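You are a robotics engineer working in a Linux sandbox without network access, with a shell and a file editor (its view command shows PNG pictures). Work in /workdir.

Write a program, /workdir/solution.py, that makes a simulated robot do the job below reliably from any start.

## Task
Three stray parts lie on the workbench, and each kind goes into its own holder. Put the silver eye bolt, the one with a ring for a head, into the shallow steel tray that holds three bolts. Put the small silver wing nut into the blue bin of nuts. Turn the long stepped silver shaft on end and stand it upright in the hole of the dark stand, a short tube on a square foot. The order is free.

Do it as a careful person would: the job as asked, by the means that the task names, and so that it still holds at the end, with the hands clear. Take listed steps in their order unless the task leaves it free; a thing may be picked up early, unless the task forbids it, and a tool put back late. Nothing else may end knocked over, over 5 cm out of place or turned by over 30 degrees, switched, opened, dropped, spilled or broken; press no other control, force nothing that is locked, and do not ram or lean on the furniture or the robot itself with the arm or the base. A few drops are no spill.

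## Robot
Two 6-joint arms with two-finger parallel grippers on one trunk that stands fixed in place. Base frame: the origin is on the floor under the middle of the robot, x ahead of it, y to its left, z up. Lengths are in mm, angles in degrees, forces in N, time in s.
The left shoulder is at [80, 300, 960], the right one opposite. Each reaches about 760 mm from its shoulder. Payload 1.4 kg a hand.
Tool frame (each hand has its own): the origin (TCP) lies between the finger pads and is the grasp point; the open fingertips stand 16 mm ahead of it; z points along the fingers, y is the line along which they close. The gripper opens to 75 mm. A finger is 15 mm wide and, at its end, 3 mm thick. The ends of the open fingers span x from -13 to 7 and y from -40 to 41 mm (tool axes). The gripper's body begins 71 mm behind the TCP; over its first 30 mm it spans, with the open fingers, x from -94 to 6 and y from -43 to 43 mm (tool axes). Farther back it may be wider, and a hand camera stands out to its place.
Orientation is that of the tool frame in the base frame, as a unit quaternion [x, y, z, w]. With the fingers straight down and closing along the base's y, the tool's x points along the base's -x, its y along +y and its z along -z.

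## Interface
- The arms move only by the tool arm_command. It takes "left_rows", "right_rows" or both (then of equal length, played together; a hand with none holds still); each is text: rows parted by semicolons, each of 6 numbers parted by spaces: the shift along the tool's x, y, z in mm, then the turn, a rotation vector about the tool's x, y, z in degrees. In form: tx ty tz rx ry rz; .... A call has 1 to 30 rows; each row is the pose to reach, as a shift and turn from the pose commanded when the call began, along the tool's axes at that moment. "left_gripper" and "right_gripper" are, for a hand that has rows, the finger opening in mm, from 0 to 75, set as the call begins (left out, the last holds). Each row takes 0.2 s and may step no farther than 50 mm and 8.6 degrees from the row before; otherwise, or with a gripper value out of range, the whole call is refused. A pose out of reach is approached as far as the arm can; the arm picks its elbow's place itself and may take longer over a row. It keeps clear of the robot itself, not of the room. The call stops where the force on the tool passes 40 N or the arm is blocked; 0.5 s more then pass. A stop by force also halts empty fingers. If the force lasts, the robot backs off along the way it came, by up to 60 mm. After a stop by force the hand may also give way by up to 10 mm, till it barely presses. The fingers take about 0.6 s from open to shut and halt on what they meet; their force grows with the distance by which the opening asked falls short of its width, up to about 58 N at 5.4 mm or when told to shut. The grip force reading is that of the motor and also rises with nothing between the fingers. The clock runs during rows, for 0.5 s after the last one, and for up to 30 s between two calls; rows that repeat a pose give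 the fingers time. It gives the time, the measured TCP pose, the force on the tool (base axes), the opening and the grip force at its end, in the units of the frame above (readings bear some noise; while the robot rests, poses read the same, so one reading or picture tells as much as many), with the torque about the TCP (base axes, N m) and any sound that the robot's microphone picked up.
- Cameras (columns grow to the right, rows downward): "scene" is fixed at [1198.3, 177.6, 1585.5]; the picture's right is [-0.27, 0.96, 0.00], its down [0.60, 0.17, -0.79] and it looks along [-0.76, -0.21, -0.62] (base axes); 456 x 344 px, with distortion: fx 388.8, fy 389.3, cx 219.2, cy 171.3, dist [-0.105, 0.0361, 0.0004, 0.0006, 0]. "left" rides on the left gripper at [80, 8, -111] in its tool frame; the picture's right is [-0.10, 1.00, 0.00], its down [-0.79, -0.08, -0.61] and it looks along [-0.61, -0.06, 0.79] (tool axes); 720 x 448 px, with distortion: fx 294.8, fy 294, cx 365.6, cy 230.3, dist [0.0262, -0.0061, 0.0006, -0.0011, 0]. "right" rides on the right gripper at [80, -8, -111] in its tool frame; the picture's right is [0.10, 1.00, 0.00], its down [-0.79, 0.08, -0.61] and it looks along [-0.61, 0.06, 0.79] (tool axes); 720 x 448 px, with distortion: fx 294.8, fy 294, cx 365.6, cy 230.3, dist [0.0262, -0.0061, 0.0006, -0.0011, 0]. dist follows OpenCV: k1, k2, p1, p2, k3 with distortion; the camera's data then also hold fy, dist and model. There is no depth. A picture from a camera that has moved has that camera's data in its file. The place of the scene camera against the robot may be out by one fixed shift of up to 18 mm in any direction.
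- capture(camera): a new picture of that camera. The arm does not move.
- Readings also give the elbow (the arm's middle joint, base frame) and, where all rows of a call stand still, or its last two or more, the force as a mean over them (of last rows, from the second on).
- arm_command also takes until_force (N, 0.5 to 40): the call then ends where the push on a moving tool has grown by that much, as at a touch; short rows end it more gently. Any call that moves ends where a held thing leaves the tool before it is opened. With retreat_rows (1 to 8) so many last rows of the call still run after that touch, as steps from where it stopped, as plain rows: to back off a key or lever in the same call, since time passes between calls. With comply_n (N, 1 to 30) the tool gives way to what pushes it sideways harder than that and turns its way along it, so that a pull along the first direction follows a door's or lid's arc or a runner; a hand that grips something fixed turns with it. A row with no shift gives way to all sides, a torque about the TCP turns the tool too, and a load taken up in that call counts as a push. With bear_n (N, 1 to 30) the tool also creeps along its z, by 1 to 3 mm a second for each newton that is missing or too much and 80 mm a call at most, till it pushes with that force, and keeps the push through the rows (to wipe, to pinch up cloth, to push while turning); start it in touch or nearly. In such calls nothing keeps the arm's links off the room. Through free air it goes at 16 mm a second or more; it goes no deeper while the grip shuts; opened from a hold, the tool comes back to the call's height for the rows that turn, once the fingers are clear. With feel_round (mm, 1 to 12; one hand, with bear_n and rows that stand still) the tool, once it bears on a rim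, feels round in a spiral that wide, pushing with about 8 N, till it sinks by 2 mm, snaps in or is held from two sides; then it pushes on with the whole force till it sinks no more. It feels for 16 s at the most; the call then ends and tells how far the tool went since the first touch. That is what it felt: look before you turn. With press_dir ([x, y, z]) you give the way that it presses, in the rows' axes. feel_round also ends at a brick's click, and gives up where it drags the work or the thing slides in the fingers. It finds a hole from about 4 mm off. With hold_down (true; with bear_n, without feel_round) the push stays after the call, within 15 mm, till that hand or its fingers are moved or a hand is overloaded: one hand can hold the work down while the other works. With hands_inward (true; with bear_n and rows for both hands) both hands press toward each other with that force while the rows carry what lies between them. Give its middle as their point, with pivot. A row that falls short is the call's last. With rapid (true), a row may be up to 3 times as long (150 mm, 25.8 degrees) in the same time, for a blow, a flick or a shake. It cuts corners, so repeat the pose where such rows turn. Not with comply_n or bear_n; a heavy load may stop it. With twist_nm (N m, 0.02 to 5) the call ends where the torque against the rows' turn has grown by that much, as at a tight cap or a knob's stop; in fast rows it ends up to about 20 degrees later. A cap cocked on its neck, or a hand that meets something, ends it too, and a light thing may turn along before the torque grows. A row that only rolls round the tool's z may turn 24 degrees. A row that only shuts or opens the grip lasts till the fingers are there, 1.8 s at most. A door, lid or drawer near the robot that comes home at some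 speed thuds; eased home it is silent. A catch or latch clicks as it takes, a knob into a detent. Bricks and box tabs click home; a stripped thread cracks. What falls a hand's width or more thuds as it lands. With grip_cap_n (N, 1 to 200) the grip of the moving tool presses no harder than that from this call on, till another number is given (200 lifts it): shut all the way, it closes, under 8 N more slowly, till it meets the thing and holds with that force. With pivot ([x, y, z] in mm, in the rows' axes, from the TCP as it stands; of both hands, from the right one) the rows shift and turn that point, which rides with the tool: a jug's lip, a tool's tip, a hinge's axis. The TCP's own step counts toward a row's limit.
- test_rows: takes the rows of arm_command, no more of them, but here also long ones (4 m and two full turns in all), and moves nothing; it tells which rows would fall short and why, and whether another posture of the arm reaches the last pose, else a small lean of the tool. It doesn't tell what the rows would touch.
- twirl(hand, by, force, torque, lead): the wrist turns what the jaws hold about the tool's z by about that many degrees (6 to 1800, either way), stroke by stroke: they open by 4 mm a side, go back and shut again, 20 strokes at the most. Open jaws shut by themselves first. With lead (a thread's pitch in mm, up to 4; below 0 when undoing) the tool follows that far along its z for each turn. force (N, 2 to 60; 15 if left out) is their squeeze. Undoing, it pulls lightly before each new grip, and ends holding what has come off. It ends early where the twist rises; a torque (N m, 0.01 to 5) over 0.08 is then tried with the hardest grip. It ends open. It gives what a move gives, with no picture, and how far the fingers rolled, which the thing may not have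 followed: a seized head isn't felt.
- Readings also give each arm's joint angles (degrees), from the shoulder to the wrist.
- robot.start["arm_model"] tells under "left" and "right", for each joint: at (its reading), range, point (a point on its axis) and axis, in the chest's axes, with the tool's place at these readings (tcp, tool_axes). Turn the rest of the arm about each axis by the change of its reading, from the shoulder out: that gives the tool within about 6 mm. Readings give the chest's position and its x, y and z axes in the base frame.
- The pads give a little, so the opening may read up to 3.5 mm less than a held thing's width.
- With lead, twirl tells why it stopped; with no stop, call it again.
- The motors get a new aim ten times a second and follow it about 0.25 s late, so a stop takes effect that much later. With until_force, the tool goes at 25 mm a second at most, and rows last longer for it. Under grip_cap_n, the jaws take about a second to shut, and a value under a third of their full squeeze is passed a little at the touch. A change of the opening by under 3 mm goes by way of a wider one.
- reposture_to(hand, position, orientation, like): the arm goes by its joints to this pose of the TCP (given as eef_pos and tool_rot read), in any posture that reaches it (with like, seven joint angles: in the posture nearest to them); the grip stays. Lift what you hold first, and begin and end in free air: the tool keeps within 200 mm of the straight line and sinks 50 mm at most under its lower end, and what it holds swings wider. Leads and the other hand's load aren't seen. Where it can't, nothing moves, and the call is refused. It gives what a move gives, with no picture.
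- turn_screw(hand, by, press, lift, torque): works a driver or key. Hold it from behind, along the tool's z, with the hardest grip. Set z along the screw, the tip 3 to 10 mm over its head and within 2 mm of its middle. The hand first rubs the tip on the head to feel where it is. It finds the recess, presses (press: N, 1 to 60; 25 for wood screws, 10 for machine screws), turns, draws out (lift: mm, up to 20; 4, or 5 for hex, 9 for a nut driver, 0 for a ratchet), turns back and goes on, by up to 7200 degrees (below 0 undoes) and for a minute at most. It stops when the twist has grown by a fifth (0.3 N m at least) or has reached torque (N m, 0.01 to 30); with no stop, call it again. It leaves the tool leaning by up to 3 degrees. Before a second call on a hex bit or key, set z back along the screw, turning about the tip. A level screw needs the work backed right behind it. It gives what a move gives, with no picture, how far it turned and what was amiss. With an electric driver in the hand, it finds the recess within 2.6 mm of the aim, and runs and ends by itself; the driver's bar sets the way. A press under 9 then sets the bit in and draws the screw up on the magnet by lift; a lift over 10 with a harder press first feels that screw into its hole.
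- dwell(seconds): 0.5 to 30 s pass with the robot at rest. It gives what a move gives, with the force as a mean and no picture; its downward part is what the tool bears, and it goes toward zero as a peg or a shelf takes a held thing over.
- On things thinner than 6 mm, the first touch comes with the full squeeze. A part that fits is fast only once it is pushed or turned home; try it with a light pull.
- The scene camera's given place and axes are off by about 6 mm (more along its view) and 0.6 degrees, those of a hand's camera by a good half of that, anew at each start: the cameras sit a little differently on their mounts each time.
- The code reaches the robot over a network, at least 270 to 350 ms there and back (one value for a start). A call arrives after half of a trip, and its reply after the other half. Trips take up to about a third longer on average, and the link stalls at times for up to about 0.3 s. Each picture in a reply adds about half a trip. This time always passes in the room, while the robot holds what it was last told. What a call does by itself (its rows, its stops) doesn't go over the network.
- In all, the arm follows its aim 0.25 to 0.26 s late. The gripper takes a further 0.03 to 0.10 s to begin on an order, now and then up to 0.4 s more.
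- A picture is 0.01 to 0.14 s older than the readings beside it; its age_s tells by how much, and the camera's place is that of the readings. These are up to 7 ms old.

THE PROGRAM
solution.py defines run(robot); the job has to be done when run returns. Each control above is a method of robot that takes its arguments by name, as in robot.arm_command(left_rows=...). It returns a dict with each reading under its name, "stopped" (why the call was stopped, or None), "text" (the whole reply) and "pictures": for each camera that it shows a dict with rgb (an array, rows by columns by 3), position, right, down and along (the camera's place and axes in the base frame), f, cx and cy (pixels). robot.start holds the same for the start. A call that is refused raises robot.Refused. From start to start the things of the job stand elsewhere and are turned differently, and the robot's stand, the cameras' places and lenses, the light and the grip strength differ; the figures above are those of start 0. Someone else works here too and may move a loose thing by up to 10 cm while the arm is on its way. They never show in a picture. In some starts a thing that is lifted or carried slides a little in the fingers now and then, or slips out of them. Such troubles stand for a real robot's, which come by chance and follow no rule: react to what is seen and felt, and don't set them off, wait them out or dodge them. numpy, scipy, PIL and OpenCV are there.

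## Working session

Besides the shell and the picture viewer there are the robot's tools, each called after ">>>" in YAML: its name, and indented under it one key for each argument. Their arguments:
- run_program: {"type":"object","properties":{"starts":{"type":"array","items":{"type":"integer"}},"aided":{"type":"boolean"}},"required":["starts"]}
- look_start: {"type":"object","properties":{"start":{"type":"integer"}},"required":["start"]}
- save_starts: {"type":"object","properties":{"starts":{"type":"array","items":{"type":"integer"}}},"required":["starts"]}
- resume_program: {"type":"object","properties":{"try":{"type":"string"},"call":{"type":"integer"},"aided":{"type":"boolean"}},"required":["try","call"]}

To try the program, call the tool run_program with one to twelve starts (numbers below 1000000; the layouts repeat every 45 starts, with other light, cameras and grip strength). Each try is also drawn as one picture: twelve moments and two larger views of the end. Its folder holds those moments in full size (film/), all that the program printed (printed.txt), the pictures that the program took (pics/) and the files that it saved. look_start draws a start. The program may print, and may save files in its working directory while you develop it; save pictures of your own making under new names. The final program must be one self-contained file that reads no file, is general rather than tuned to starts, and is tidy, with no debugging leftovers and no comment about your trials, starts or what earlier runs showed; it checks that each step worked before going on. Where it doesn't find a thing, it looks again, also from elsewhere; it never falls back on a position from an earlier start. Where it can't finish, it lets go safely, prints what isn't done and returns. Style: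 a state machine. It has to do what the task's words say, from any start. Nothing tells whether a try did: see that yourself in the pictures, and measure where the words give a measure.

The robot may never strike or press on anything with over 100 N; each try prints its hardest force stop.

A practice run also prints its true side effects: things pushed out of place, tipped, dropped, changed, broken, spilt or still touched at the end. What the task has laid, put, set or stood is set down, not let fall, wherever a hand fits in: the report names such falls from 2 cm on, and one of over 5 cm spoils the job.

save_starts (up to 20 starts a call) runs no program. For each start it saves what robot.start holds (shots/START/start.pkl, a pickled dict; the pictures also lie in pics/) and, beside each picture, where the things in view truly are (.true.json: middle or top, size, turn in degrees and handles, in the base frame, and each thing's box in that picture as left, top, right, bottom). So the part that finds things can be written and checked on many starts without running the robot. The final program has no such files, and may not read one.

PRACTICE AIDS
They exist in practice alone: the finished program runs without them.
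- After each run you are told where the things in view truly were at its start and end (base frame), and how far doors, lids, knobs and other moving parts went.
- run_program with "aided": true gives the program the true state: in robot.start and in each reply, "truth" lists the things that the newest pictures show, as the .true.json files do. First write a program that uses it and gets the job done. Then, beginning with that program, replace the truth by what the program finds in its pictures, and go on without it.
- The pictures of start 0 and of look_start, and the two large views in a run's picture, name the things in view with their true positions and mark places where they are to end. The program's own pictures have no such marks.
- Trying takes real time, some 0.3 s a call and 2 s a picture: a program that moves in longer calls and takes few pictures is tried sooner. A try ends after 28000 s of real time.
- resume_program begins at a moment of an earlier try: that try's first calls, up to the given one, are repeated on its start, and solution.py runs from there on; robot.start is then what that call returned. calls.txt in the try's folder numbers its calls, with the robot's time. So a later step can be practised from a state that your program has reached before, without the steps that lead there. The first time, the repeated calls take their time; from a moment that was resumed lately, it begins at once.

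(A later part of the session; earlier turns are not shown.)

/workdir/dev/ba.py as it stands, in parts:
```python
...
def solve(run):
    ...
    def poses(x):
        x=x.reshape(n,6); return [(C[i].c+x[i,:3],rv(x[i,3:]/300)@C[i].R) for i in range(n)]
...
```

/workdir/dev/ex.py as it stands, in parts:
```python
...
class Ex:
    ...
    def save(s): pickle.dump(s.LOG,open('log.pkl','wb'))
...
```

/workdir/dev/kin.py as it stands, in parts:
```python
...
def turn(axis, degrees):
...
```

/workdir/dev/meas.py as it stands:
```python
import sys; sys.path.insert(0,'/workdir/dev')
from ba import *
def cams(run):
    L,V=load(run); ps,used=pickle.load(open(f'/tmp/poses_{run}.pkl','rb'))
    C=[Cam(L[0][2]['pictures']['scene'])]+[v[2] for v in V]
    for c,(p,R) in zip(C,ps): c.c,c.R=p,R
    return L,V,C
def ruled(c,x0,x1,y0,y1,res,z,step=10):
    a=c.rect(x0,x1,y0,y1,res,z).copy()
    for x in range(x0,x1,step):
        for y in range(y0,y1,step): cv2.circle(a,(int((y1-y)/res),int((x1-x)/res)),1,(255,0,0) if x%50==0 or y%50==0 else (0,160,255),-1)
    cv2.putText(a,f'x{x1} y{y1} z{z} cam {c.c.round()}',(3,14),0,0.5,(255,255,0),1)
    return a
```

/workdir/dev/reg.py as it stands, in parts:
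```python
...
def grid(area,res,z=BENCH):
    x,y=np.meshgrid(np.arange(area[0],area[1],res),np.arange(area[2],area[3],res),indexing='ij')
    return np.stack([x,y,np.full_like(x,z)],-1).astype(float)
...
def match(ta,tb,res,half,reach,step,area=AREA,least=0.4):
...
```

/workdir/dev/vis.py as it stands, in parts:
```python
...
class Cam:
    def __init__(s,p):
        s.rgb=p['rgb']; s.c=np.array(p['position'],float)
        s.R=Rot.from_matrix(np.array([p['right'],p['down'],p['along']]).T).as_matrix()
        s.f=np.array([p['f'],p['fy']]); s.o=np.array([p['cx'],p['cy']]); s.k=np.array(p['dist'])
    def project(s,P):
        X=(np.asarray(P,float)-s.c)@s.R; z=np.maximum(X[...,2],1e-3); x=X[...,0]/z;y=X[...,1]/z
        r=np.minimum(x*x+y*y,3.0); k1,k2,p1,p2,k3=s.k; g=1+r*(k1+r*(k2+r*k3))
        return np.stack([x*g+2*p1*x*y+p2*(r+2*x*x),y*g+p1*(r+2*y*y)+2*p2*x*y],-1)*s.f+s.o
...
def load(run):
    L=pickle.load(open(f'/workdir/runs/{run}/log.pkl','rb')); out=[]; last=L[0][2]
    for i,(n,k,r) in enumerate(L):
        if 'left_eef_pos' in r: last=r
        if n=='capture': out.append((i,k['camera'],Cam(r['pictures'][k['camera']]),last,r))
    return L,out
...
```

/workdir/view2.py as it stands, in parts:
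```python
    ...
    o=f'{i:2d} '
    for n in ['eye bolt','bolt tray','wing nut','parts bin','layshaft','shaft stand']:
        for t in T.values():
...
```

View /tmp/a.png

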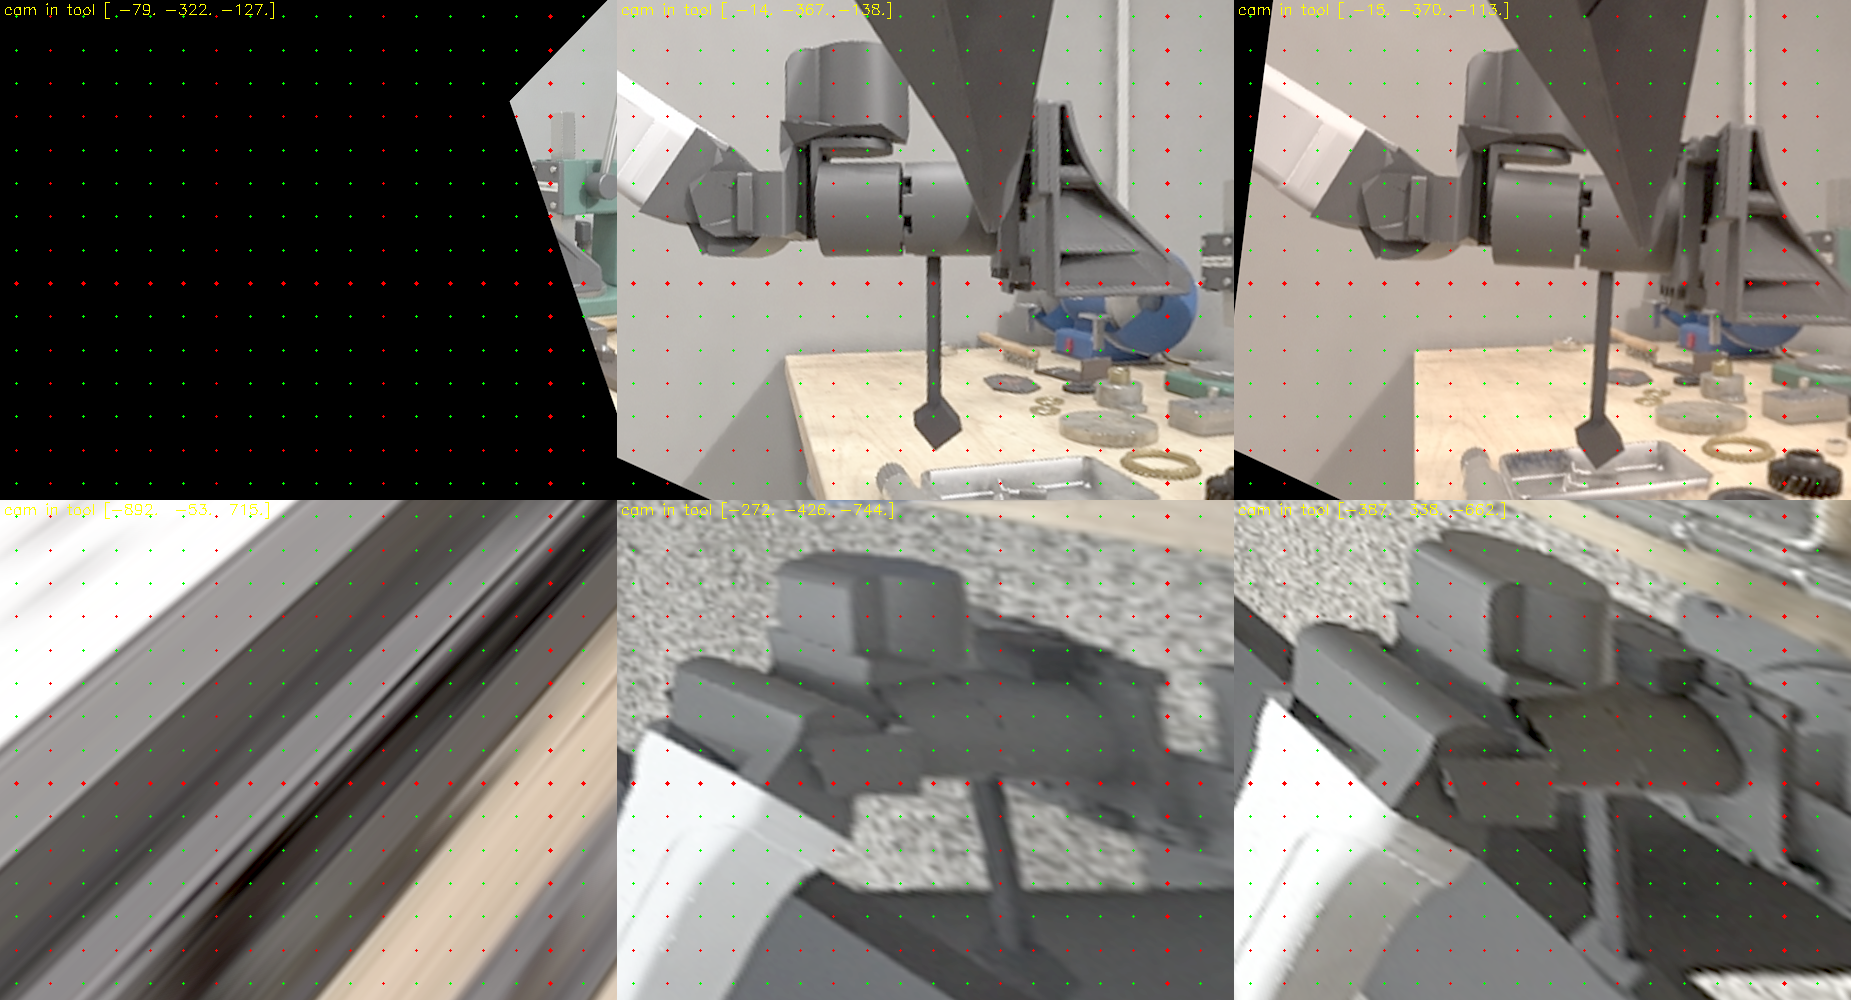

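```bash
cd /workdir
cat > /tmp/t.py <<'E'
import sys; sys.path.insert(0,'dev')
from meas import *
from kin import turn
L,V,C=cams('005_start0')
off=np.array([4,-4,0])
def draw(c,segs,sc=1.25):
    im=cv2.resize(c.rgb,None,fx=sc,fy=sc,interpolation=cv2.INTER_CUBIC)
    for a,b in segs:
        uv=(c.project(np.linspace(a,b,25))+.5)*sc-.5
        for u in uv: cv2.circle(im,tuple(u.round().astype(int)),1,(255,0,0),-1)
    return im
R=turn(2,-101); o=np.array([623,-147,860])+off
P=lambda x,y,z:o+R@np.array([x,y,z])
segs=[]
for s in (-75,75):
    pts=[P(s,117.5,0),P(s,117.5,125),P(s,-70,125),P(s,-117.5,65),P(s,-117.5,0),P(s,117.5,0)]
    segs+=list(zip(pts,pts[1:]))
segs+=[(P(-75,117.5,125),P(75,117.5,125)),(P(-75,-117.5,65),P(75,-117.5,65)),(P(-75,-117.5,0),P(75,-117.5,0))]
A=np.hstack([draw(C[i],segs)[:330] for i in (4,28)]);B=np.hstack([draw(C[i],segs)[:330] for i in (29,35)])
D=np.hstack([ruled(C[i],540,630,60,170,0.25,864) for i in (8,17)]+[ruled(C[i],540,630,-50,10,0.25,z) for i,z in ((12,870),(7,870),(17,870))])
D=np.pad(D,((0,0),(0,A.shape[1]-D.shape[1]),(0,0)))
save('/tmp/a.png',np.vstack([A,B,D]))
E
python3 /tmp/t.py
```

```text
(no output)
```

View /tmp/a.png

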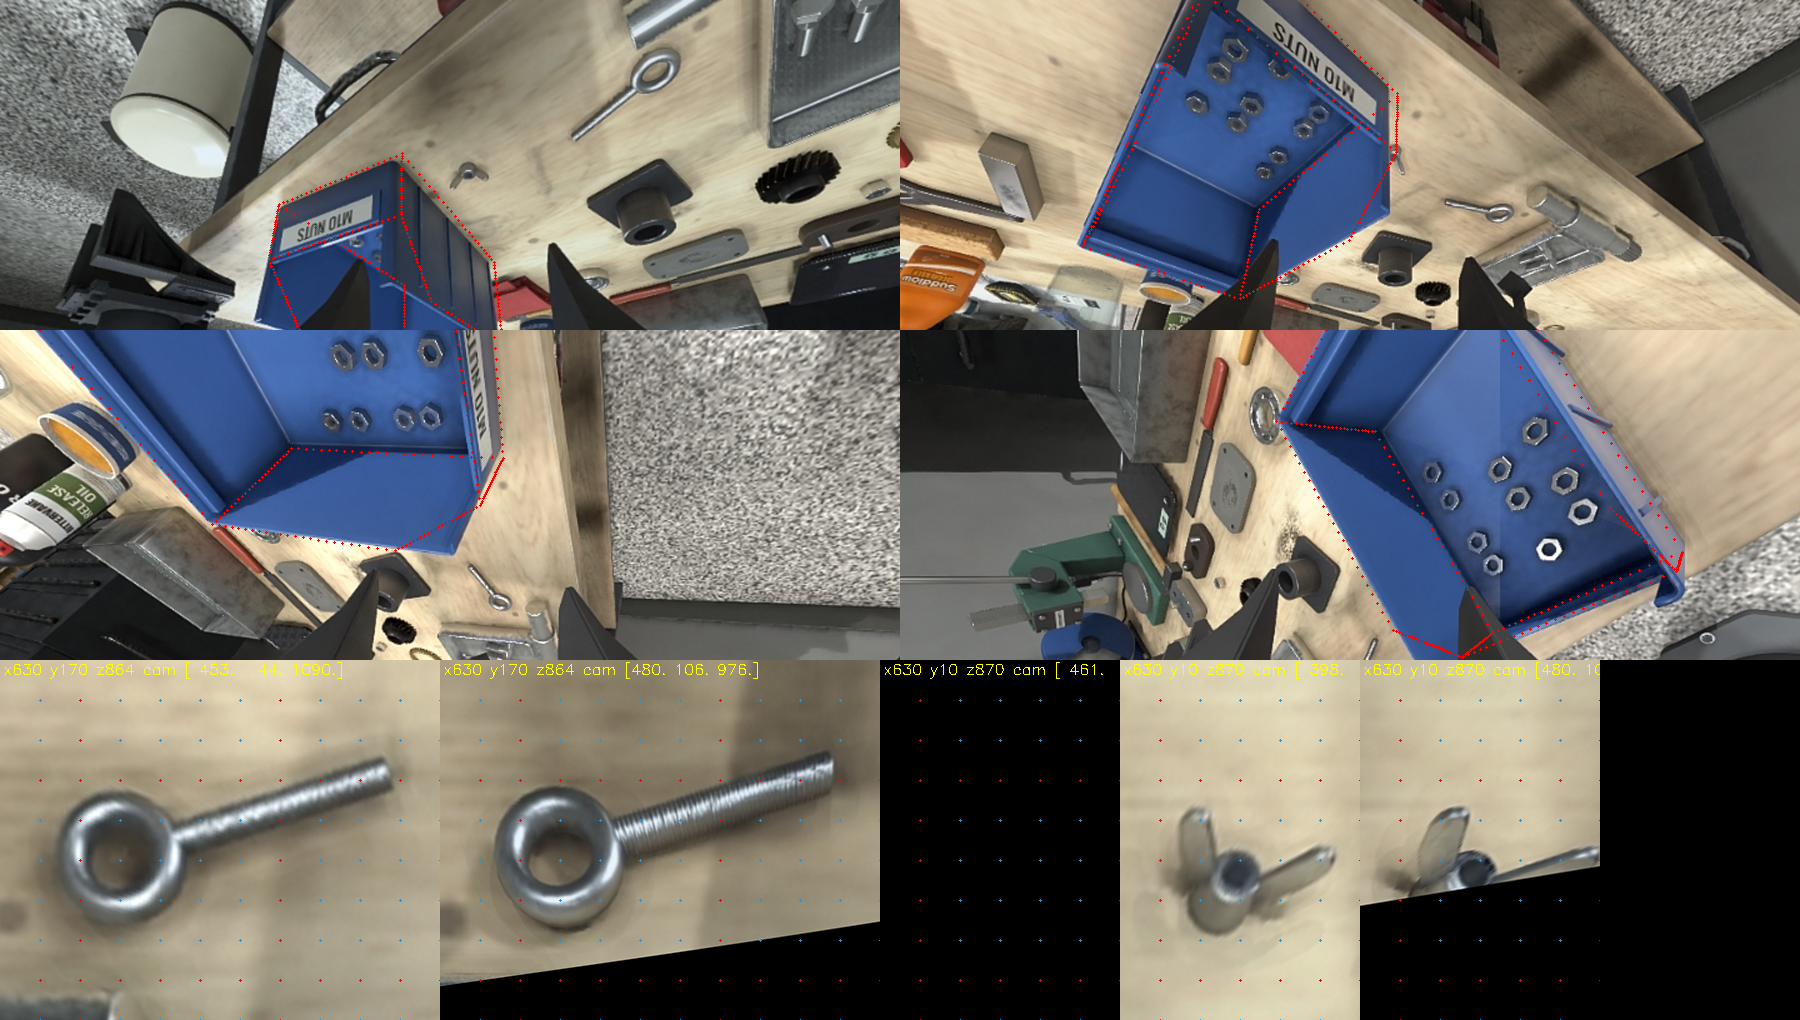

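```bash
cd /workdir
cat > /tmp/t.py <<'E'
import sys; sys.path.insert(0,'dev')
from vis import *
np.set_printoptions(precision=2,suppress=True,linewidth=170)
for h in('left','right'):
    M=[];T=[]
    for i in range(40):
        s=pickle.load(open(f'shots/{i}/start.pkl','rb')); c=Cam(s['pictures'][h])
        p=np.array(s[h+'_eef_pos']);R=Rot.from_quat(s[h+'_tool_rot']).as_matrix()
        M.append(np.r_[R.T@(c.c-p),np.degrees(Rot.from_matrix(R.T@c.R).as_rotvec()),c.f,c.k[0],p])
    M=np.array(M); print(h,M.mean(0),'\n',M.std(0)); print(M[:,-3:].min(0),M[:,-3:].max(0))
E
python3 /tmp/t.py
mkdir -p src; cat > src/00_head.py <<'E'
"""Puts an eye bolt into its tray, a wing nut into its bin and a shaft into its stand.

Every picture is registered on the grain of the bench top. That gives the true place of its
camera and, picture by picture, calibrates the arms. Things are found by fitting their shapes to
the pictures, moves are planned against those shapes, and a state machine (class Job) leads each
part from the search to the final check. Lengths are in mm and angles in degrees.
"""
import copy
import itertools
from dataclasses import dataclass

import cv2
import numpy as np
from scipy.optimize import least_squares
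from scipy.spatial.transform import Rotation

BENCH = 860.0
AREA = (440, 900, -480, 480)
UP = np.array([0.0, 0.0, 1.0])
SIDES = ("left", "right")
E
cat > src/10_geometry.py <<'E'
# ---------------------------------------------------------------- geometry

def turn(axis, degrees):
    """Rotation matrices about coordinate axis 0, 1 or 2."""
    angle = np.radians(np.asarray(degrees, float))
    matrix = np.zeros(angle.shape + (3, 3))
    i, j = (axis + 1) % 3, (axis + 2) % 3
    matrix[..., axis, axis] = 1
    matrix[..., i, i] = matrix[..., j, j] = np.cos(angle)
    matrix[..., j, i] = np.sin(angle)
    matrix[..., i, j] = -np.sin(angle)
    return matrix


def spin(vector):
    return Rotation.from_rotvec(vector, degrees=True).as_matrix()


def spin_of(matrix):
    return Rotation.from_matrix(matrix).as_rotvec(degrees=True)


def length(vectors):
    return np.linalg.norm(vectors, axis=-1)


def table(*columns):
    """All combinations of the given values, one array for each column."""
    return [grid.ravel().astype(float) for grid in np.meshgrid(*columns, indexing="ij")]


def blur(image, sigma):
    return cv2.GaussianBlur(image, (0, 0), sigma)


class Frame:
    """One rigid placement, or an array of them."""

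    def __init__(self, origin=(0, 0, 0), axes=np.eye(3)):
        origin, axes = np.asarray(origin, float), np.asarray(axes, float)
        shape = np.broadcast_shapes(origin.shape[:-1], axes.shape[:-2])
        self.origin = np.broadcast_to(origin, shape + (3,))
        self.axes = np.broadcast_to(axes, shape + (3, 3))

    def __matmul__(self, other):
        return Frame(self.origin + (self.axes @ other.origin[..., None])[..., 0], self.axes @ other.axes)

    def __getitem__(self, index):
        return Frame(self.origin[index], self.axes[index])

    def inverse(self):
        axes = np.swapaxes(self.axes, -1, -2)
        return Frame(-(axes @ self.origin[..., None])[..., 0], axes)

    def place(self, points):
        return self.origin[..., None, :] + points @ np.swapaxes(self.axes, -1, -2)

    def shifted(self, shift):
        return Frame(self.origin + shift, self.axes)

    def nudged(self, change):
        """Shifted by change[:3] and turned about its own origin by change[3:], in base axes."""
        return Frame(self.origin + change[..., :3], spin(change[..., 3:]) @ self.axes)

    def change_to(self, other):
        turned = spin_of(other.axes @ np.swapaxes(self.axes, -1, -2))
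        return np.concatenate([other.origin - self.origin, turned], -1)

    @property
    def yaw(self):
        return np.degrees(np.arctan2(self.axes[..., 1, 0], self.axes[..., 0, 0]))


def on_bench(x, y, yaw, height=0.0):
    return Frame(np.stack(np.broadcast_arrays(x, y, BENCH + height), -1), turn(2, yaw))
E
cat > src/20_arm.py <<'E'
# ---------------------------------------------------------------- arm model

class Arm:
    """Kinematics of one arm and the errors between its readings and its true pose.

    Joint vectors hold azimuth, shoulder, elbow, wrist pitch, wrist side and roll. The errors are
    six joint offsets, three sags under gravity, a shift of the base and the camera's seat.
    """

    USUAL = np.r_[np.zeros(6), 0.7, 0.3, 0.25, np.zeros(9)]
    SPREAD = np.r_[0.4, 0.5, 0.5, 2, 2, 2, 0.25, 0.2, 0.15, 2, 2, 2, 3.5, 3.5, 3.5, 0.3, 0.3, 0.3]

    def __init__(self, start, side):
        model = start["arm_model"][side]
        chest = np.array(start["chest position"])
        point = np.array(model["point"]) + chest
        tool = Frame(model["tcp"] + chest, spin(spin_of(np.array(model["tool_axes"]).T)))
        roll_axis = np.array(model["axis"][6])
        wrist = point[6] + roll_axis * ((point[5] - point[6]) @ roll_axis)
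        self.side = side
        self.base = np.array([point[0, 0], point[0, 1], point[1, 2]])
        self.offset = length(point[1] - self.base)
        self.links = length([point[3] - point[1], point[4] - point[3], wrist - point[4]])
        self.hand = tool.axes.T @ (tool.origin - wrist)
        used = [0, 1, 3, 4, 5, 6]
        self.limits = np.array(model["range"])[used]
        self.limits[1:5] += (self.joints(tool) - np.array(model["at"])[used])[1:5, None]
        self.limits[2, 0] = 0
        self.camera = self.read(start).inverse() @ camera_frame(start["pictures"][side])
        self.errors = self.USUAL.copy()
        self.fingertips = None

    def read(self, reply):
        return Frame(reply[self.side + "_eef_pos"], Rotation.from_quat(reply[self.side + "_tool_rot"]).as_matrix())

    def chain(self, q):
        """Elbow, pitch joint and wrist as points, and the axes of the wrist's first link."""
        lean = np.cumsum(q[..., 1:4], -1)
        out = self.offset + np.cumsum(np.sin(np.radians(lean)) * self.links, -1)
        up = np.cumsum(np.cos(np.radians(lean)) * self.links, -1)
        azimuth = np.radians(q[..., :1])
        points = self.base + np.stack([out * np.cos(azimuth), out * np.sin(azimuth), up], -1)
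        return points, turn(2, q[..., 0]) @ turn(1, lean[..., 2])

    def tool(self, q):
        points, axes = self.chain(q)
        return Frame(points[..., 2, :], axes @ turn(0, q[..., 4]) @ turn(2, q[..., 5])) @ Frame(self.hand)

    def joints(self, tool):
        """Inverse of tool(); out of reach, the elbow comes out negative."""
        wrist = tool.origin - tool.axes @ self.hand - self.base
        azimuth = np.arctan2(wrist[..., 1], wrist[..., 0])
        local = turn(2, -np.degrees(azimuth)) @ tool.axes
        lean = np.arctan2(local[..., 0, 2], local[..., 2, 2]) % (2 * np.pi)
        side = -np.arcsin(np.clip(local[..., 1, 2], -1, 1))
        roll = np.arctan2(local[..., 1, 0], local[..., 1, 1])
        upper, fore, last = self.links
        out = length(wrist[..., :2]) - self.offset - last * np.sin(lean)
        up = wrist[..., 2] - last * np.cos(lean)
        cosine = (out ** 2 + up ** 2 - upper ** 2 - fore ** 2) / (2 * upper * fore)
        elbow = np.arccos(np.clip(cosine, -1, 1)) - np.sqrt(2 * np.maximum(cosine - 1, 0))
        shoulder = np.arctan2(out, up) - np.arctan2(fore * np.sin(elbow), upper + fore * np.cos(elbow))
        return np.degrees(np.stack([azimuth, shoulder, elbow, lean - shoulder - elbow, side, roll], -1))

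    @staticmethod
    def bend(q, errors):
        lever = np.sin(np.radians(np.cumsum(q[..., 1:4], -1)))
        moment = lever @ np.array([[0.6, 0, 0], [0.5, 1, 0], [0.15, 0.3, 1]])
        bend = np.zeros(np.shape(q)) + errors[:6]
        bend[..., 1:4] += moment * errors[6:9]
        return bend

    def true_tool(self, q, errors=None):
        errors = self.errors if errors is None else errors
        return self.tool(q + self.bend(q, errors)).shifted(errors[9:12])

    def true_joints(self, tool):
        """The joint readings at which the tool truly has that pose."""
        q = self.joints(tool.shifted(-self.errors[9:12]))
        return q - self.bend(q, self.errors)

    def seat(self, errors=None):
        return self.camera.nudged((self.errors if errors is None else errors)[12:])

    def slack(self, q):
        """Degrees to the nearest joint limit; the elbow counts a third, as it gives little reach."""
        room = np.minimum(q - self.limits[:, 0], self.limits[:, 1] - q)
        room[..., 2] /= 3
        return room.min(-1)
E
cat > src/30_views.py <<'E'
# ---------------------------------------------------------------- pictures and calibration

def camera_frame(picture):
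    axes = np.array([picture["right"], picture["down"], picture["along"]]).T
    return Frame(picture["position"], spin(spin_of(axes)))


def bench_grid(area, step, height=0.0):
    x, y = np.meshgrid(np.arange(area[0], area[1], step), np.arange(area[2], area[3], step), indexing="ij")
    return np.stack([x, y, np.full(x.shape, BENCH + height)], -1).astype(np.float32)


def meet_bench(camera, rays):
    rays = rays @ np.swapaxes(camera.axes, -1, -2)
    origin = camera.origin[..., None, :]
    return origin + rays * (BENCH - origin[..., 2:]) / rays[..., 2:]


class View:
    """A picture, the pose of its camera and what in it looks like the bench's wood."""

    def __init__(self, picture, camera, arm=None, q=None):
        self.camera, self.arm, self.q = camera, arm, q
        self.focal = np.array([picture["f"], picture["fy"]], np.float32)
        self.middle = np.array([picture["cx"], picture["cy"]], np.float32)
        self.lens = [float(value) for value in picture["dist"]]
        self.rgb = np.asarray(picture["rgb"], np.uint8)
        self.size = np.array(self.rgb.shape[1::-1])
        self.tied = False
        self.grey = np.log(self.rgb.astype(np.float32).mean(-1) + 8)
        self.wood = self.find_wood()

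    def pixel(self, rays):
        depth = np.maximum(rays[..., 2], 1e-3)
        x, y = rays[..., 0] / depth, rays[..., 1] / depth
        square = np.minimum(x * x + y * y, 3.0)
        k1, k2, p1, p2, k3 = self.lens
        gain = 1 + square * (k1 + square * (k2 + square * k3))
        bent = np.stack([x * gain + 2 * p1 * x * y + p2 * (square + 2 * x * x),
                         y * gain + p1 * (square + 2 * y * y) + 2 * p2 * x * y], -1)
        return np.clip(bent * self.focal + self.middle, -3000, 3000)

    def rays_to(self, points):
        return (points - self.camera.origin.astype(points.dtype)) @ self.camera.axes.astype(points.dtype)

    def project(self, points):
        return self.pixel(self.rays_to(points))

    def sample(self, image, points):
        """Values of an image at a two-dimensional array of points; zero outside the picture."""
        return cv2.remap(image, self.project(points).astype(np.float32), None, cv2.INTER_LINEAR)

    def find_wood(self):
        colour = np.log(blur(self.rgb.astype(np.float32), 1.0) + 8)
        red, green, blue = cv2.split(colour)
        hue = np.dstack([red - green, green - blue, colour.mean(-1)])
        probe = self.sample(hue, bench_grid(AREA, 8)).reshape(-1, 3)
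        probe = probe[(probe[:, 0] + probe[:, 1] > 0.12) & (probe[:, 0] < 0.35) & (probe[:, 2] > 4.5)]
        if len(probe) < 20:
            return np.zeros_like(self.grey)
        usual = np.median(probe, 0)
        warmth = hue[..., :2] @ usual[:2] / (usual[:2] @ usual[:2])
        tint = hue[..., :2] @ np.array([usual[1], -usual[0]]) / length(usual[:2])
        wood = (warmth > 0.5) & (warmth < 1.8) & (abs(tint) < 0.06) & (hue[..., 2] > usual[2] - 0.9)
        wood = cv2.morphologyEx(wood.astype(np.uint8), cv2.MORPH_CLOSE, np.ones((3, 3), np.uint8))
        wood = cv2.morphologyEx(wood, cv2.MORPH_OPEN, np.ones((7, 7), np.uint8))
        return cv2.erode(wood, np.ones((5, 5), np.uint8), borderValue=0).astype(np.float32)

    def grain(self, step, sigma):
        """The wood's grain as seen from straight above, and where it is seen."""
        points = bench_grid(AREA, step)
        grey, wood = cv2.split(self.sample(np.dstack([self.grey, self.wood]), points))
        seen = ((wood > 0.99) & (self.camera.origin[2] - BENCH > 0.25 * length(self.rays_to(points))))
        seen = seen.astype(np.float32)
        fine, coarse = (blur(grey * seen, s / step) / (blur(seen, s / step) + 1e-4) for s in (sigma, 4 * sigma))
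        return np.tanh((fine - coarse) / 0.04) * seen, seen


def match_patches(first, second, step, half, reach):
    """Bench points of the first grain picture and where they show in the second."""
    (grain, seen), (other, other_seen) = first, second
    half, reach = int(half / step), int(reach / step)
    other = cv2.copyMakeBorder(other, reach, reach, reach, reach, cv2.BORDER_CONSTANT, value=0) + 1e-4
    box = (2 * half + 1, 2 * half + 1)
    usable = (cv2.blur(seen, box) > 0.65) & (cv2.blur(other_seen, box) > 0.4)
    places = [(i, j) for i in range(half, grain.shape[0] - half, int(18 / step))
              for j in range(half, grain.shape[1] - half, int(18 / step)) if usable[i, j]]
    found = []
    for i, j in places[::len(places) // 160 + 1]:
        window = other[i - half:i + half + 2 * reach + 1, j - half:j + half + 2 * reach + 1]
        score = cv2.matchTemplate(window, grain[i - half:i + half + 1, j - half:j + half + 1], cv2.TM_CCORR_NORMED)
        u, v = np.unravel_index(score.argmax(), score.shape)
        if score[u, v] > 0.4 and 0 < u < 2 * reach and 0 < v < 2 * reach:
            du, dv = ((c - a) / (4 * b - 2 * a - 2 * c + 1e-9) for a, b, c in (score[u - 1:u + 2, v], score[u, v - 1:v + 2]))
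            found.append((i, j, i + u + du - reach, j + v + dv - reach))
    found = np.array(found, float).reshape(-1, 2, 2) * step + (AREA[0], AREA[2])
    return found[:, 0].copy(), found[:, 1].copy()


def tie(view, other, reach):
    """Rays of two views that meet the same bench points, or None if the grain does not match."""
    view = copy.copy(view)
    guess = view.camera
    for step, sigma, half, reach, tolerance in ((2, 2.0, 30, reach, 5.0), (1, 1.5, 20, 10, 2.0), (1, 1.2, 16, 4, 1.2)):
        here, there = match_patches(view.grain(step, sigma), other.grain(step, sigma), step, half, reach)
        if len(here) < 10:
            return None
        if step > 1:
            agree = cv2.estimateAffine2D(here, there, ransacReprojThreshold=tolerance)[1]
        else:
            agree = cv2.findHomography(here, there, cv2.RANSAC, tolerance)[1]
        if agree is None or agree.sum() < 10:
            return None
        here, there = (np.c_[points, np.full(len(points), BENCH)][agree.ravel() > 0] for points in (here, there))
        rays = view.rays_to(here)

        def misfit(change):
            return np.r_[(meet_bench(guess.nudged(change), rays) - there).ravel() * 2 / tolerance,
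                         change / (15, 15, 15, 5, 5, 5)]

        view.camera = guess.nudged(least_squares(misfit, np.zeros(6), loss="soft_l1", max_nfev=15).x)
    return (rays, other.rays_to(there)) if len(rays) >= 15 and agree.mean() > 0.5 else None


FINGERTIPS = np.array([[3.0, -39.0, 16.0], [3.0, 39.0, 16.0]])


def find_fingertips(views):
    """Pixels of the two open fingertips: the tops of what stays dark in all of a hand's pictures."""
    brightest = np.max([blur(view.rgb.max(-1).astype(np.float32), 0.6) for view in views], 0)
    tips = []
    for u, v in views[0].pixel(views[0].arm.camera.inverse().place(FINGERTIPS)).astype(int):
        window = cv2.resize(brightest[v - 30:v + 45, u - 30:u + 30], None, fx=4, fy=4)
        dark = window < 0.6 * np.median(window[:30])
        count, labels, stats, _ = cv2.connectedComponentsWithStats(dark.astype(np.uint8))
        if count < 2:
            return None
        finger = 1 + np.bincount(labels[-1], minlength=count)[1:].argmax()
        rows, columns = np.nonzero(labels == finger)
        if not 20 < rows.min() < 220 or np.sum(rows < rows.min() + 24) > 700:
            return None
        tips.append(((columns[rows < rows.min() + 6].mean() - 1.5) / 4 + u - 30, (rows.min() - 1.5) / 4 + v - 30))
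    return np.array(tips)


class Calibration:
    """Adjusts all camera poses and the arms' errors together, so that the grain agrees."""

    def __init__(self, arms, scene):
        self.arms = list(arms)
        self.scene, self.scene_given = scene, scene.camera
        self.views = [scene]
        self.ties = []

    def add(self, view, fingers_open):
        """Ties a hand's picture to the scene camera's and to those that overlap it most."""
        seen = view.grain(4, 4)[1]
        earlier = sorted(self.views[1:], key=lambda other: -np.sum(seen * other.seen))
        view.seen, view.fingers_open = seen, fingers_open
        settled = sum(other.arm is view.arm for other in earlier) > 1
        for other in earlier[:2] + ([] if settled else [self.scene]):
            rays = tie(view, other, 24 if settled else 70)
            if rays is not None:
                self.ties.append((len(self.views), self.views.index(other), *rays))
                view.tied = True
        if view.tied:
            self.views.append(view)
            own = [other for other in self.views if other.arm is view.arm and other.fingers_open]
            tips = find_fingertips(own) if own and fingers_open else None
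            if tips is not None:
                view.arm.fingertips = tips
            self.adjust()

    def adjust(self):
        count = len(self.views)
        size = len(Arm.USUAL)
        for _ in range(4):
            normal = np.zeros((6 * count + 2 * size,) * 2)
            pull = np.zeros(len(normal))
            for misfit, index, robust in self.terms():
                now = misfit(np.zeros(len(index)))
                slope = np.array([misfit(step) - now for step in np.eye(len(index)) * 1e-3]) * 1e3
                weighted = slope / np.sqrt(1 + (now * robust) ** 2)
                normal[np.ix_(index, index)] += weighted @ slope.T
                pull[index] -= weighted @ now
            change = np.linalg.solve(normal, pull)
            for view, step in zip(self.views, change[:6 * count].reshape(-1, 6)):
                view.camera = view.camera.nudged(step)
            for arm, step in zip(self.arms, change[6 * count:].reshape(2, -1)):
                arm.errors = arm.errors + step
            if abs(change).max() < 0.3:
                break

    def terms(self):
        """Each misfit as a function of a change, the change's place among all, and its robustness."""
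        def pose(i):
            return np.arange(6 * i, 6 * i + 6)

        def errors(arm):
            return 6 * len(self.views) + len(Arm.USUAL) * self.arms.index(arm) + np.arange(len(Arm.USUAL))

        for i, j, rays, other_rays in self.ties:
            def grain(change):
                first, second = self.views[i].camera.nudged(change[:6]), self.views[j].camera.nudged(change[6:])
                here, there = meet_bench(first, rays), meet_bench(second, other_rays)
                far = np.hypot(length(here - first.origin), length(there - second.origin))
                return ((here - there)[:, :2] / (0.002 * far[:, None])).ravel()
            yield grain, np.r_[pose(i), pose(j)], 2.0

        for i, view in enumerate(self.views[1:], 1):
            def carried(change):
                now = view.arm.errors + change[6:]
                camera = view.arm.true_tool(view.q, now) @ view.arm.seat(now)
                return camera.change_to(view.camera.nudged(change[:6])) / (0.9, 0.9, 0.7, 0.12, 0.12, 0.12)
            yield carried, np.r_[pose(i), errors(view.arm)], 0.5

        def fixed(change):
            return self.scene_given.change_to(self.scene.camera.nudged(change)) / (12, 12, 12, 0.6, 0.6, 0.6)
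        yield fixed, pose(0), 0.0

        for arm in self.arms:
            def usual(change):
                misfit = (arm.errors + change - Arm.USUAL) / Arm.SPREAD
                if arm.fingertips is None:
                    return misfit
                view = next(view for view in self.views if view.arm is arm)
                tips = view.pixel(arm.seat(arm.errors + change).inverse().place(FINGERTIPS))
                return np.r_[misfit, (tips - arm.fingertips).ravel() / 0.6]
            yield usual, errors(arm), 0.0
E
cat > build.py <<'E'
import glob,sys
text='\n\n'.join(open(f).read().strip('\n')+'\n' for f in sorted(glob.glob('/workdir/src/*.py')))
open('/workdir/dev/core.py','w').write(text)
if 'final' in sys.argv: open('/workdir/solution.py','w').write(text)
E
python3 build.py
cat > /tmp/t.py <<'E'
import sys,pickle,time; sys.path.insert(0,'dev')
from core import *
np.set_printoptions(precision=1,suppress=True,linewidth=170)
for run in sys.argv[1:]:
    L=pickle.load(open(f'runs/{run}/log.pkl','rb')); st=L[0][2]
    arms={h:Arm(st,h) for h in SIDES}; sc=View(st['pictures']['scene'],camera_frame(st['pictures']['scene'])); cal=Calibration(arms.values(),sc)
    k=0; out=[]; t=time.time()
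    for n,a,r in L:
        if 'left_eef_pos' in r: last=r
        if n=='capture' and a['camera']!='scene':
            k+=1
            if k not in (2,4,8,26,28,30,5,11,15,17,22,31,34,35): continue
            arm=arms[a['camera']]; q=arm.joints(arm.read(last)); g=arm.true_tool(q)@arm.seat()
            v=View(r['pictures'][a['camera']],g,arm,q); cal.add(v,True)
            out.append(f'{k}:{length(g.change_to(v.camera)[:3]):.1f}/{length(g.change_to(v.camera)[3:]):.2f}'+('' if v.tied else '!'))
    print(run,round(time.time()-t),' '.join(out))
    for arm in arms.values(): print(arm.errors,arm.fingertips.ravel())
    print('scene',cal.scene_given.change_to(sc.camera))
E
python3 /tmp/t.py 005_start0 005_start4 005_start13
```

```text
left [  80.28    8.06 -111.    -28.43  -31.35   91.79  294.8   294.      0.03  397.34  299.73  886.21] 
 [0.85 0.71 0.16 0.09 0.07 0.07 0.   0.   0.   1.64 1.43 2.51]
[393.3 297.  884.5] [401.1 303.1 896.9]
right [  80.4    -7.8  -110.36  -30.54  -27.72   81.12  294.8   294.      0.03  381.44 -300.49  884.21] 
 [ 0.39  0.31  0.41  0.08  0.06  0.07  0.    0.    0.   34.81  1.73  1.25]
[ 302.9 -303.1  876.8] [ 399.4 -296.9  886.5]
005_start0 26 2:23.0/3.58 4:13.4/0.62 5:2.8/0.20 8:17.5/0.83 11:13.2/0.43 15:9.7/0.29 17:4.8/0.37 22:4.3/0.31 26:18.4/1.82 28:13.3/0.28 30:3.3/0.17 31:1.6/0.10 34:1.0/0.23 35:1.7/0.38
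[-1.3 -1.3 -1.2 -1.1  0.3  1.6  0.8  0.2  0.5 -6.7 -1.3 -0.3 -9.7  4.8 14.7 -0.   0.1 -1.2] [260.2 202.6 442.  193.9]Traceback (most recent call last):
  File "/tmp/t.py", line 17, in <module>
    for arm in arms.values(): print(arm.errors,arm.fingertips.ravel())
                                               ^^^^^^^^^^^^^^^^^^^^
AttributeError: 'NoneType' object has no attribute 'ravel'
```

```bash
cd /workdir; cat > /tmp/t2.py <<'E'
import sys,pickle,time; sys.path.insert(0,'dev')
from core import *
rows=[]
for run in ['005_start0','005_start4','005_start13']:
    L=pickle.load(open(f'runs/{run}/log.pkl','rb')); st=L[0][2]; row=[]
    for h in SIDES:
        arm=Arm(st,h)
        P=[r['pictures'][h] for n,a,r in L if n=='capture' and a['camera']==h][:8]
        b=np.max([p['rgb'].max(-1) for p in P],0); v=View(P[0],camera_frame(P[0]))
        im=cv2.cvtColor(cv2.resize(b[160:260,250:480],None,fx=4,fy=4,interpolation=cv2.INTER_CUBIC),cv2.COLOR_GRAY2BGR)
        for u in v.pixel(arm.camera.inverse().place(FINGERTIPS)): cv2.drawMarker(im,tuple(((u-(250,160))*4).astype(int)),(0,0,255))
        row.append(im)
    rows.append(np.hstack(row))
cv2.imwrite('/tmp/a.png',cv2.resize(np.vstack(rows),None,fx=.7,fy=.7))
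E
python3 /tmp/t2.py
```

```text
(no output)
```

View /tmp/a.png

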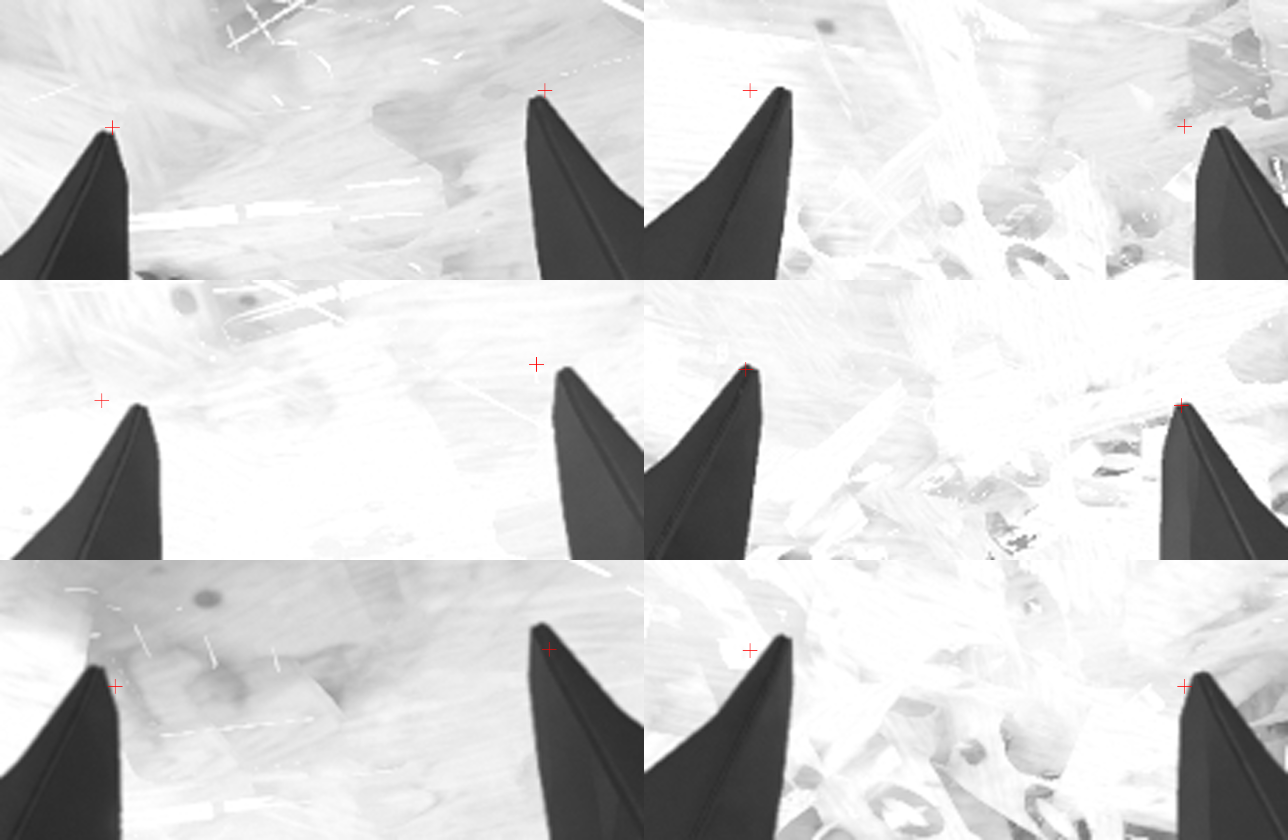

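```bash
cd /workdir; python3 - <<'E'
s=open('src/30_views.py').read()
a=s.index('def find_fingertips'); b=s.index('class Calibration')
s=s[:a]+'''def find_fingertips(views):
    """Pixels of the two open fingertips: the tops of what stays dark in all of a hand's pictures."""
    brightest = np.max([blur(view.rgb.max(-1).astype(np.float32), 0.6) for view in views], 0)
    expected = views[0].pixel(views[0].arm.camera.inverse().place(FINGERTIPS))
    tips = []
    for u, v in expected.astype(int):
        window = cv2.resize(brightest[v - 25:v + 45, u - 35:u + 35], None, fx=4, fy=4)
        dark = (window < 0.6 * np.median(window[:100])).astype(np.uint8)
        count, labels = cv2.connectedComponents(dark)
        if count < 2:
            return None
        rows, columns = np.nonzero(labels == 1 + np.bincount(labels[-1], minlength=count)[1:].argmax())
        depth = (rows - rows.min()) / 4
        if not (20 < np.sum(depth < 6) / 16 < 48 and 180 < np.sum(depth < 20) / 16 < 330):
            return None
        tips.append(((columns[depth < 1.5].mean() - 1.5) / 4 + u - 35, (rows.min() - 1.5) / 4 + v - 25))
    apart = np.diff(tips - expected, axis=0)[0]
    return np.array(tips) if abs(apart[0]) < 10 and abs(apart[1]) < 3.5 else None


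'''+s[b:]
open('src/30_views.py','w').write(s)
E
cat > src/60_motion.py <<'E'
# ---------------------------------------------------------------- moving

OPEN = 75.0


class Hand:
    """Drives one arm along joint paths, leading each joint by what its friction holds back."""

    FRICTION = np.array([0.2, 0.6, 0.4, 0.35, 0.27, 0.33])

    def __init__(self, robot, side):
        self.robot, self.side = robot, side
        self.arm = Arm(robot.start, side)
        self.reply = robot.start
        self.command = self.arm.read(self.reply)
        self.drag = np.zeros(6)

    @property
    def q(self):
        return self.arm.joints(self.arm.read(self.reply))

    @property
    def tool(self):
        return self.arm.true_tool(self.q)

    @property
    def width(self):
        return self.reply[self.side + "_gripper_width"]

    @property
    def force(self):
        return np.array(self.reply[self.side + "_wrist_force"])

    def send(self, poses, opening=None, **options):
        """Plays poses, given as they would read; False if the robot stopped on the way."""
        rows = self.command.inverse() @ poses
        text = "; ".join(" ".join(f"{value:.3f}" for value in row) for row in np.c_[rows.origin, spin_of(rows.axes)])
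        if opening is not None:
            options[self.side + "_gripper"] = float(opening)
        self.reply = self.robot.arm_command(**{self.side + "_rows": text}, **options)
        self.command = poses[-1]
        if self.reply["stopped"]:
            self.command, self.drag = self.arm.read(self.reply), np.zeros(6)
        return not self.reply["stopped"]

    def spaced(self, corners, step):
        """Joint vectors along straight joint moves through the corners, one for each row."""
        rows = []
        for first, second in zip(corners, corners[1:]):
            tools = self.arm.tool(np.linspace(first, second, 9))
            change = tools[:-1].change_to(tools[1:])
            count = 8 * max(length(change[:, :3]).max() / step, length(change[:, 3:]).max() / min(7, step / 3))
            rows.extend(np.linspace(first, second, int(count) + 2)[1:])
        return np.array(rows)

    def follow(self, path, step=35, **options):
        """Moves through joint vectors, at most step mm a row; False if stopped on the way."""
        previous = self.q
        lead = self.arm.joints(self.command) - previous - self.drag * self.FRICTION
        aims = []
        for q in self.spaced([previous, *path], step):
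            self.drag = np.clip(self.drag + 5 * (q - previous) / self.FRICTION, -1, 1)
            aims.append(q + lead + self.drag * self.FRICTION)
            previous = q
        aims = np.clip(aims + aims[-1:], self.arm.limits[:, 0] + 0.3, self.arm.limits[:, 1] - 0.3)
        return all(self.send(self.arm.tool(aims[i:i + 22]), **options) for i in range(0, len(aims), 22))

    def settle(self, tool, within=1.5, tries=3):
        """Corrects until the tool truly is within that distance of the pose; gives what is left."""
        for _ in range(tries):
            if length(self.tool.origin - tool.origin) < within or not self.follow([self.arm.true_joints(tool)]):
                break
        return length(self.tool.origin - tool.origin)

    def fingers(self, opening, rows=1, **options):
        self.send(self.command @ Frame(np.zeros((rows, 3))), opening, **options)
E
cat > dev/proxy.py <<'E'
import pickle,time,sys,numpy as np
class Proxy:
    def __init__(s,robot):
        s.r=robot; s.start=robot.start; s.Refused=robot.Refused; s.LOG=[('start',{},robot.start)]; s.f=open('calls.log','w'); s.t=time.time()
    def note(s,*a):
        with np.printoptions(precision=1,suppress=True,linewidth=200): print(*a,file=s.f,flush=True)
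    def __getattr__(s,name):
        def call(**k):
            t=time.time()
            try: r=getattr(s.r,name)(**k)
            except s.Refused as e: s.note(name,'REFUSED',e); raise
            s.LOG.append((name,k,dict(r)))
            h='left' if ('left_rows' in k or k.get('hand')=='left') else 'right'
            if name=='capture': s.note(f'#{len(s.LOG)-1}',name,k['camera'],f'cpu {t-s.t:.1f}')
            else:
                extra=[l for l in r['text'].split('\n') if not l.startswith(('time','left_','right_','chest','left joints','right joints'))]
                s.note(f'#{len(s.LOG)-1}',name[:5],h[0],'n',k.get(h+'_rows','').count(';')+1,{a:b for a,b in k.items() if 'rows' not in a and a not in('orientation','like')},'t',r.get('time'),f'cpu {t-s.t:.1f}','pos',r.get(h+'_eef_pos'),'F',r.get(h+'_wrist_force'),'w',r.get(h+'_gripper_width'),r.get(h+'_grasp_force'),*extra)
            s.t=time.time()
            return r
        return call
    def save(s): pickle.dump(s.LOG,open('log.pkl','wb'))
E
python3 build.py; python3 /tmp/t.py 005_start0 005_start4 005_start13
cat > solution.py <<'E'
import sys; sys.path.insert(0,'/workdir/dev')
from core import *
from proxy import Proxy
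def aim(h,x,y,z,tilt,roll,az=None):
    az=np.degrees(np.arctan2(y-h.arm.base[1],x-h.arm.base[0])) if az is None else az
    return Frame((x,y,z),turn(2,az)@turn(1,180-tilt)@turn(2,roll))
def run(robot):
    P=Proxy(robot)
    try: go(P)
    finally: P.save()
def go(P):
    H={s:Hand(P,s) for s in SIDES}; pic=P.start['pictures']['scene']; cal=Calibration([h.arm for h in H.values()],View(pic,camera_frame(pic)))
    def look(h):
        g=h.tool@h.arm.seat(); v=View(P.capture(camera=h.side)['pictures'][h.side],g,h.arm,h.q); cal.add(v,h.width>74); P.note('look',v.tied,g.change_to(v.camera))
    def to(h,T,**k):
        ok=h.follow([h.arm.true_joints(T)],**k); P.note('   err',T.change_to(h.tool),'q',h.q,'cmd-q',10*(h.arm.joints(h.command)-h.q)); return ok
    for side,m in (('left',1),('right',-1)):
        h=H[side]; to(h,Frame(h.tool.origin+(-40,0,110),h.tool.axes@turn(1,-6)))
        for v in ((440,300*m,1080,32,0),(440,130*m,1080,34,0),(540,140*m,1080,42,-70*m)):
            to(h,aim(h,*v)); look(h)
    to(h,aim(h,400,-300,1080,30,0))
    h=H['left']; P.note(h.arm.errors,h.arm.fingertips)
    for x,y,tilt,roll in ((505,60,14,0),(560,50,30,0),(650,20,47,0)):
        T=aim(h,x,y,900,tilt+2,roll); to(h,T.shifted((0,0,50)) if 0 else aim(h,x-20,y,960,tilt+8,roll))
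        for k in range(4): to(h,T)
        look(h); h.fingers(30)
        T=aim(h,x,y,884,tilt,roll); to(h,T); to(h,T)
        to(h,T.shifted((0,0,-30)),step=3,until_force=5)
        P.note('tips',h.tool.place(FINGERTIPS*(1,.42,1)).ravel())
        h.fingers(30); P.note('tips',h.tool.place(FINGERTIPS*(1,.42,1)).ravel())
        for k in range(2):
            to(h,h.tool.shifted((0,0,2))); P.note('tips',h.tool.place(FINGERTIPS*(1,.42,1)).ravel())
        to(h,aim(h,x-20,y,960,tilt+8,roll),opening=75)
    # shaft
    S=[t for t in P.start['truth'] if t['name']=='layshaft'][0]; c=np.array(S['centre']); a=turn(2,-94)[:,0]
    R=np.array([a,np.cross(-UP,a),-UP]).T
    G=lambda s,z,dx=0:Frame(c+a*s+(dx,0,z),R)
    to(h,Frame(c+a*60+(-20,0,80),turn(1,-8)@R)); look(h)
    to(h,G(60,40),opening=55); look(h); to(h,G(60,3),step=10); to(h,G(60,3)); h.fingers(0); 
    to(h,h.tool.shifted((-22,0,0)),step=4); look(h); h.fingers(48); look(h); P.dwell(seconds=3); look(h)
    to(h,G(-8,3,-22),step=8); to(h,G(-8,3,-22)); look(h); h.fingers(0); look(h)
    to(h,h.tool.shifted((-10,0,50)),step=8); look(h)
    to(h,aim(h,520,200,1030,40,-60),step=20); look(h)
    to(h,aim(h,700,110,1040,90,0),step=20); look(h)
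    r=H['right']
    for v in ((480,-100,1080,36,20),(560,-100,1080,46,60),(600,-100,1060,48,90)):
        to(r,aim(r,*v)); look(r)
    P.capture(camera='scene')
E
```

```text
005_start0 31 2:6.9/3.54 4:3.1/0.30 5:0.5/0.14 8:3.3/0.39 11:2.6/0.24 15:2.9/0.21 17:1.6/0.16 22:1.9/0.22 26:10.4/1.82 28:7.4/0.17 30:3.4/0.21 31:1.0/0.13 34:0.9/0.23 35:0.9/0.33
[-0.7 -0.7 -0.3 -2.5  0.3  0.7  0.6  0.3  0.4 -3.8  0.  -1.7  1.6  1.5 -1.9  0.   0.1 -0.1] [286.9 206.6 442.  193.9]Traceback (most recent call last):
  File "/tmp/t.py", line 17, in <module>
    for arm in arms.values(): print(arm.errors,arm.fingertips.ravel())
                                               ^^^^^^^^^^^^^^^^^^^^
AttributeError: 'NoneType' object has no attribute 'ravel'
```

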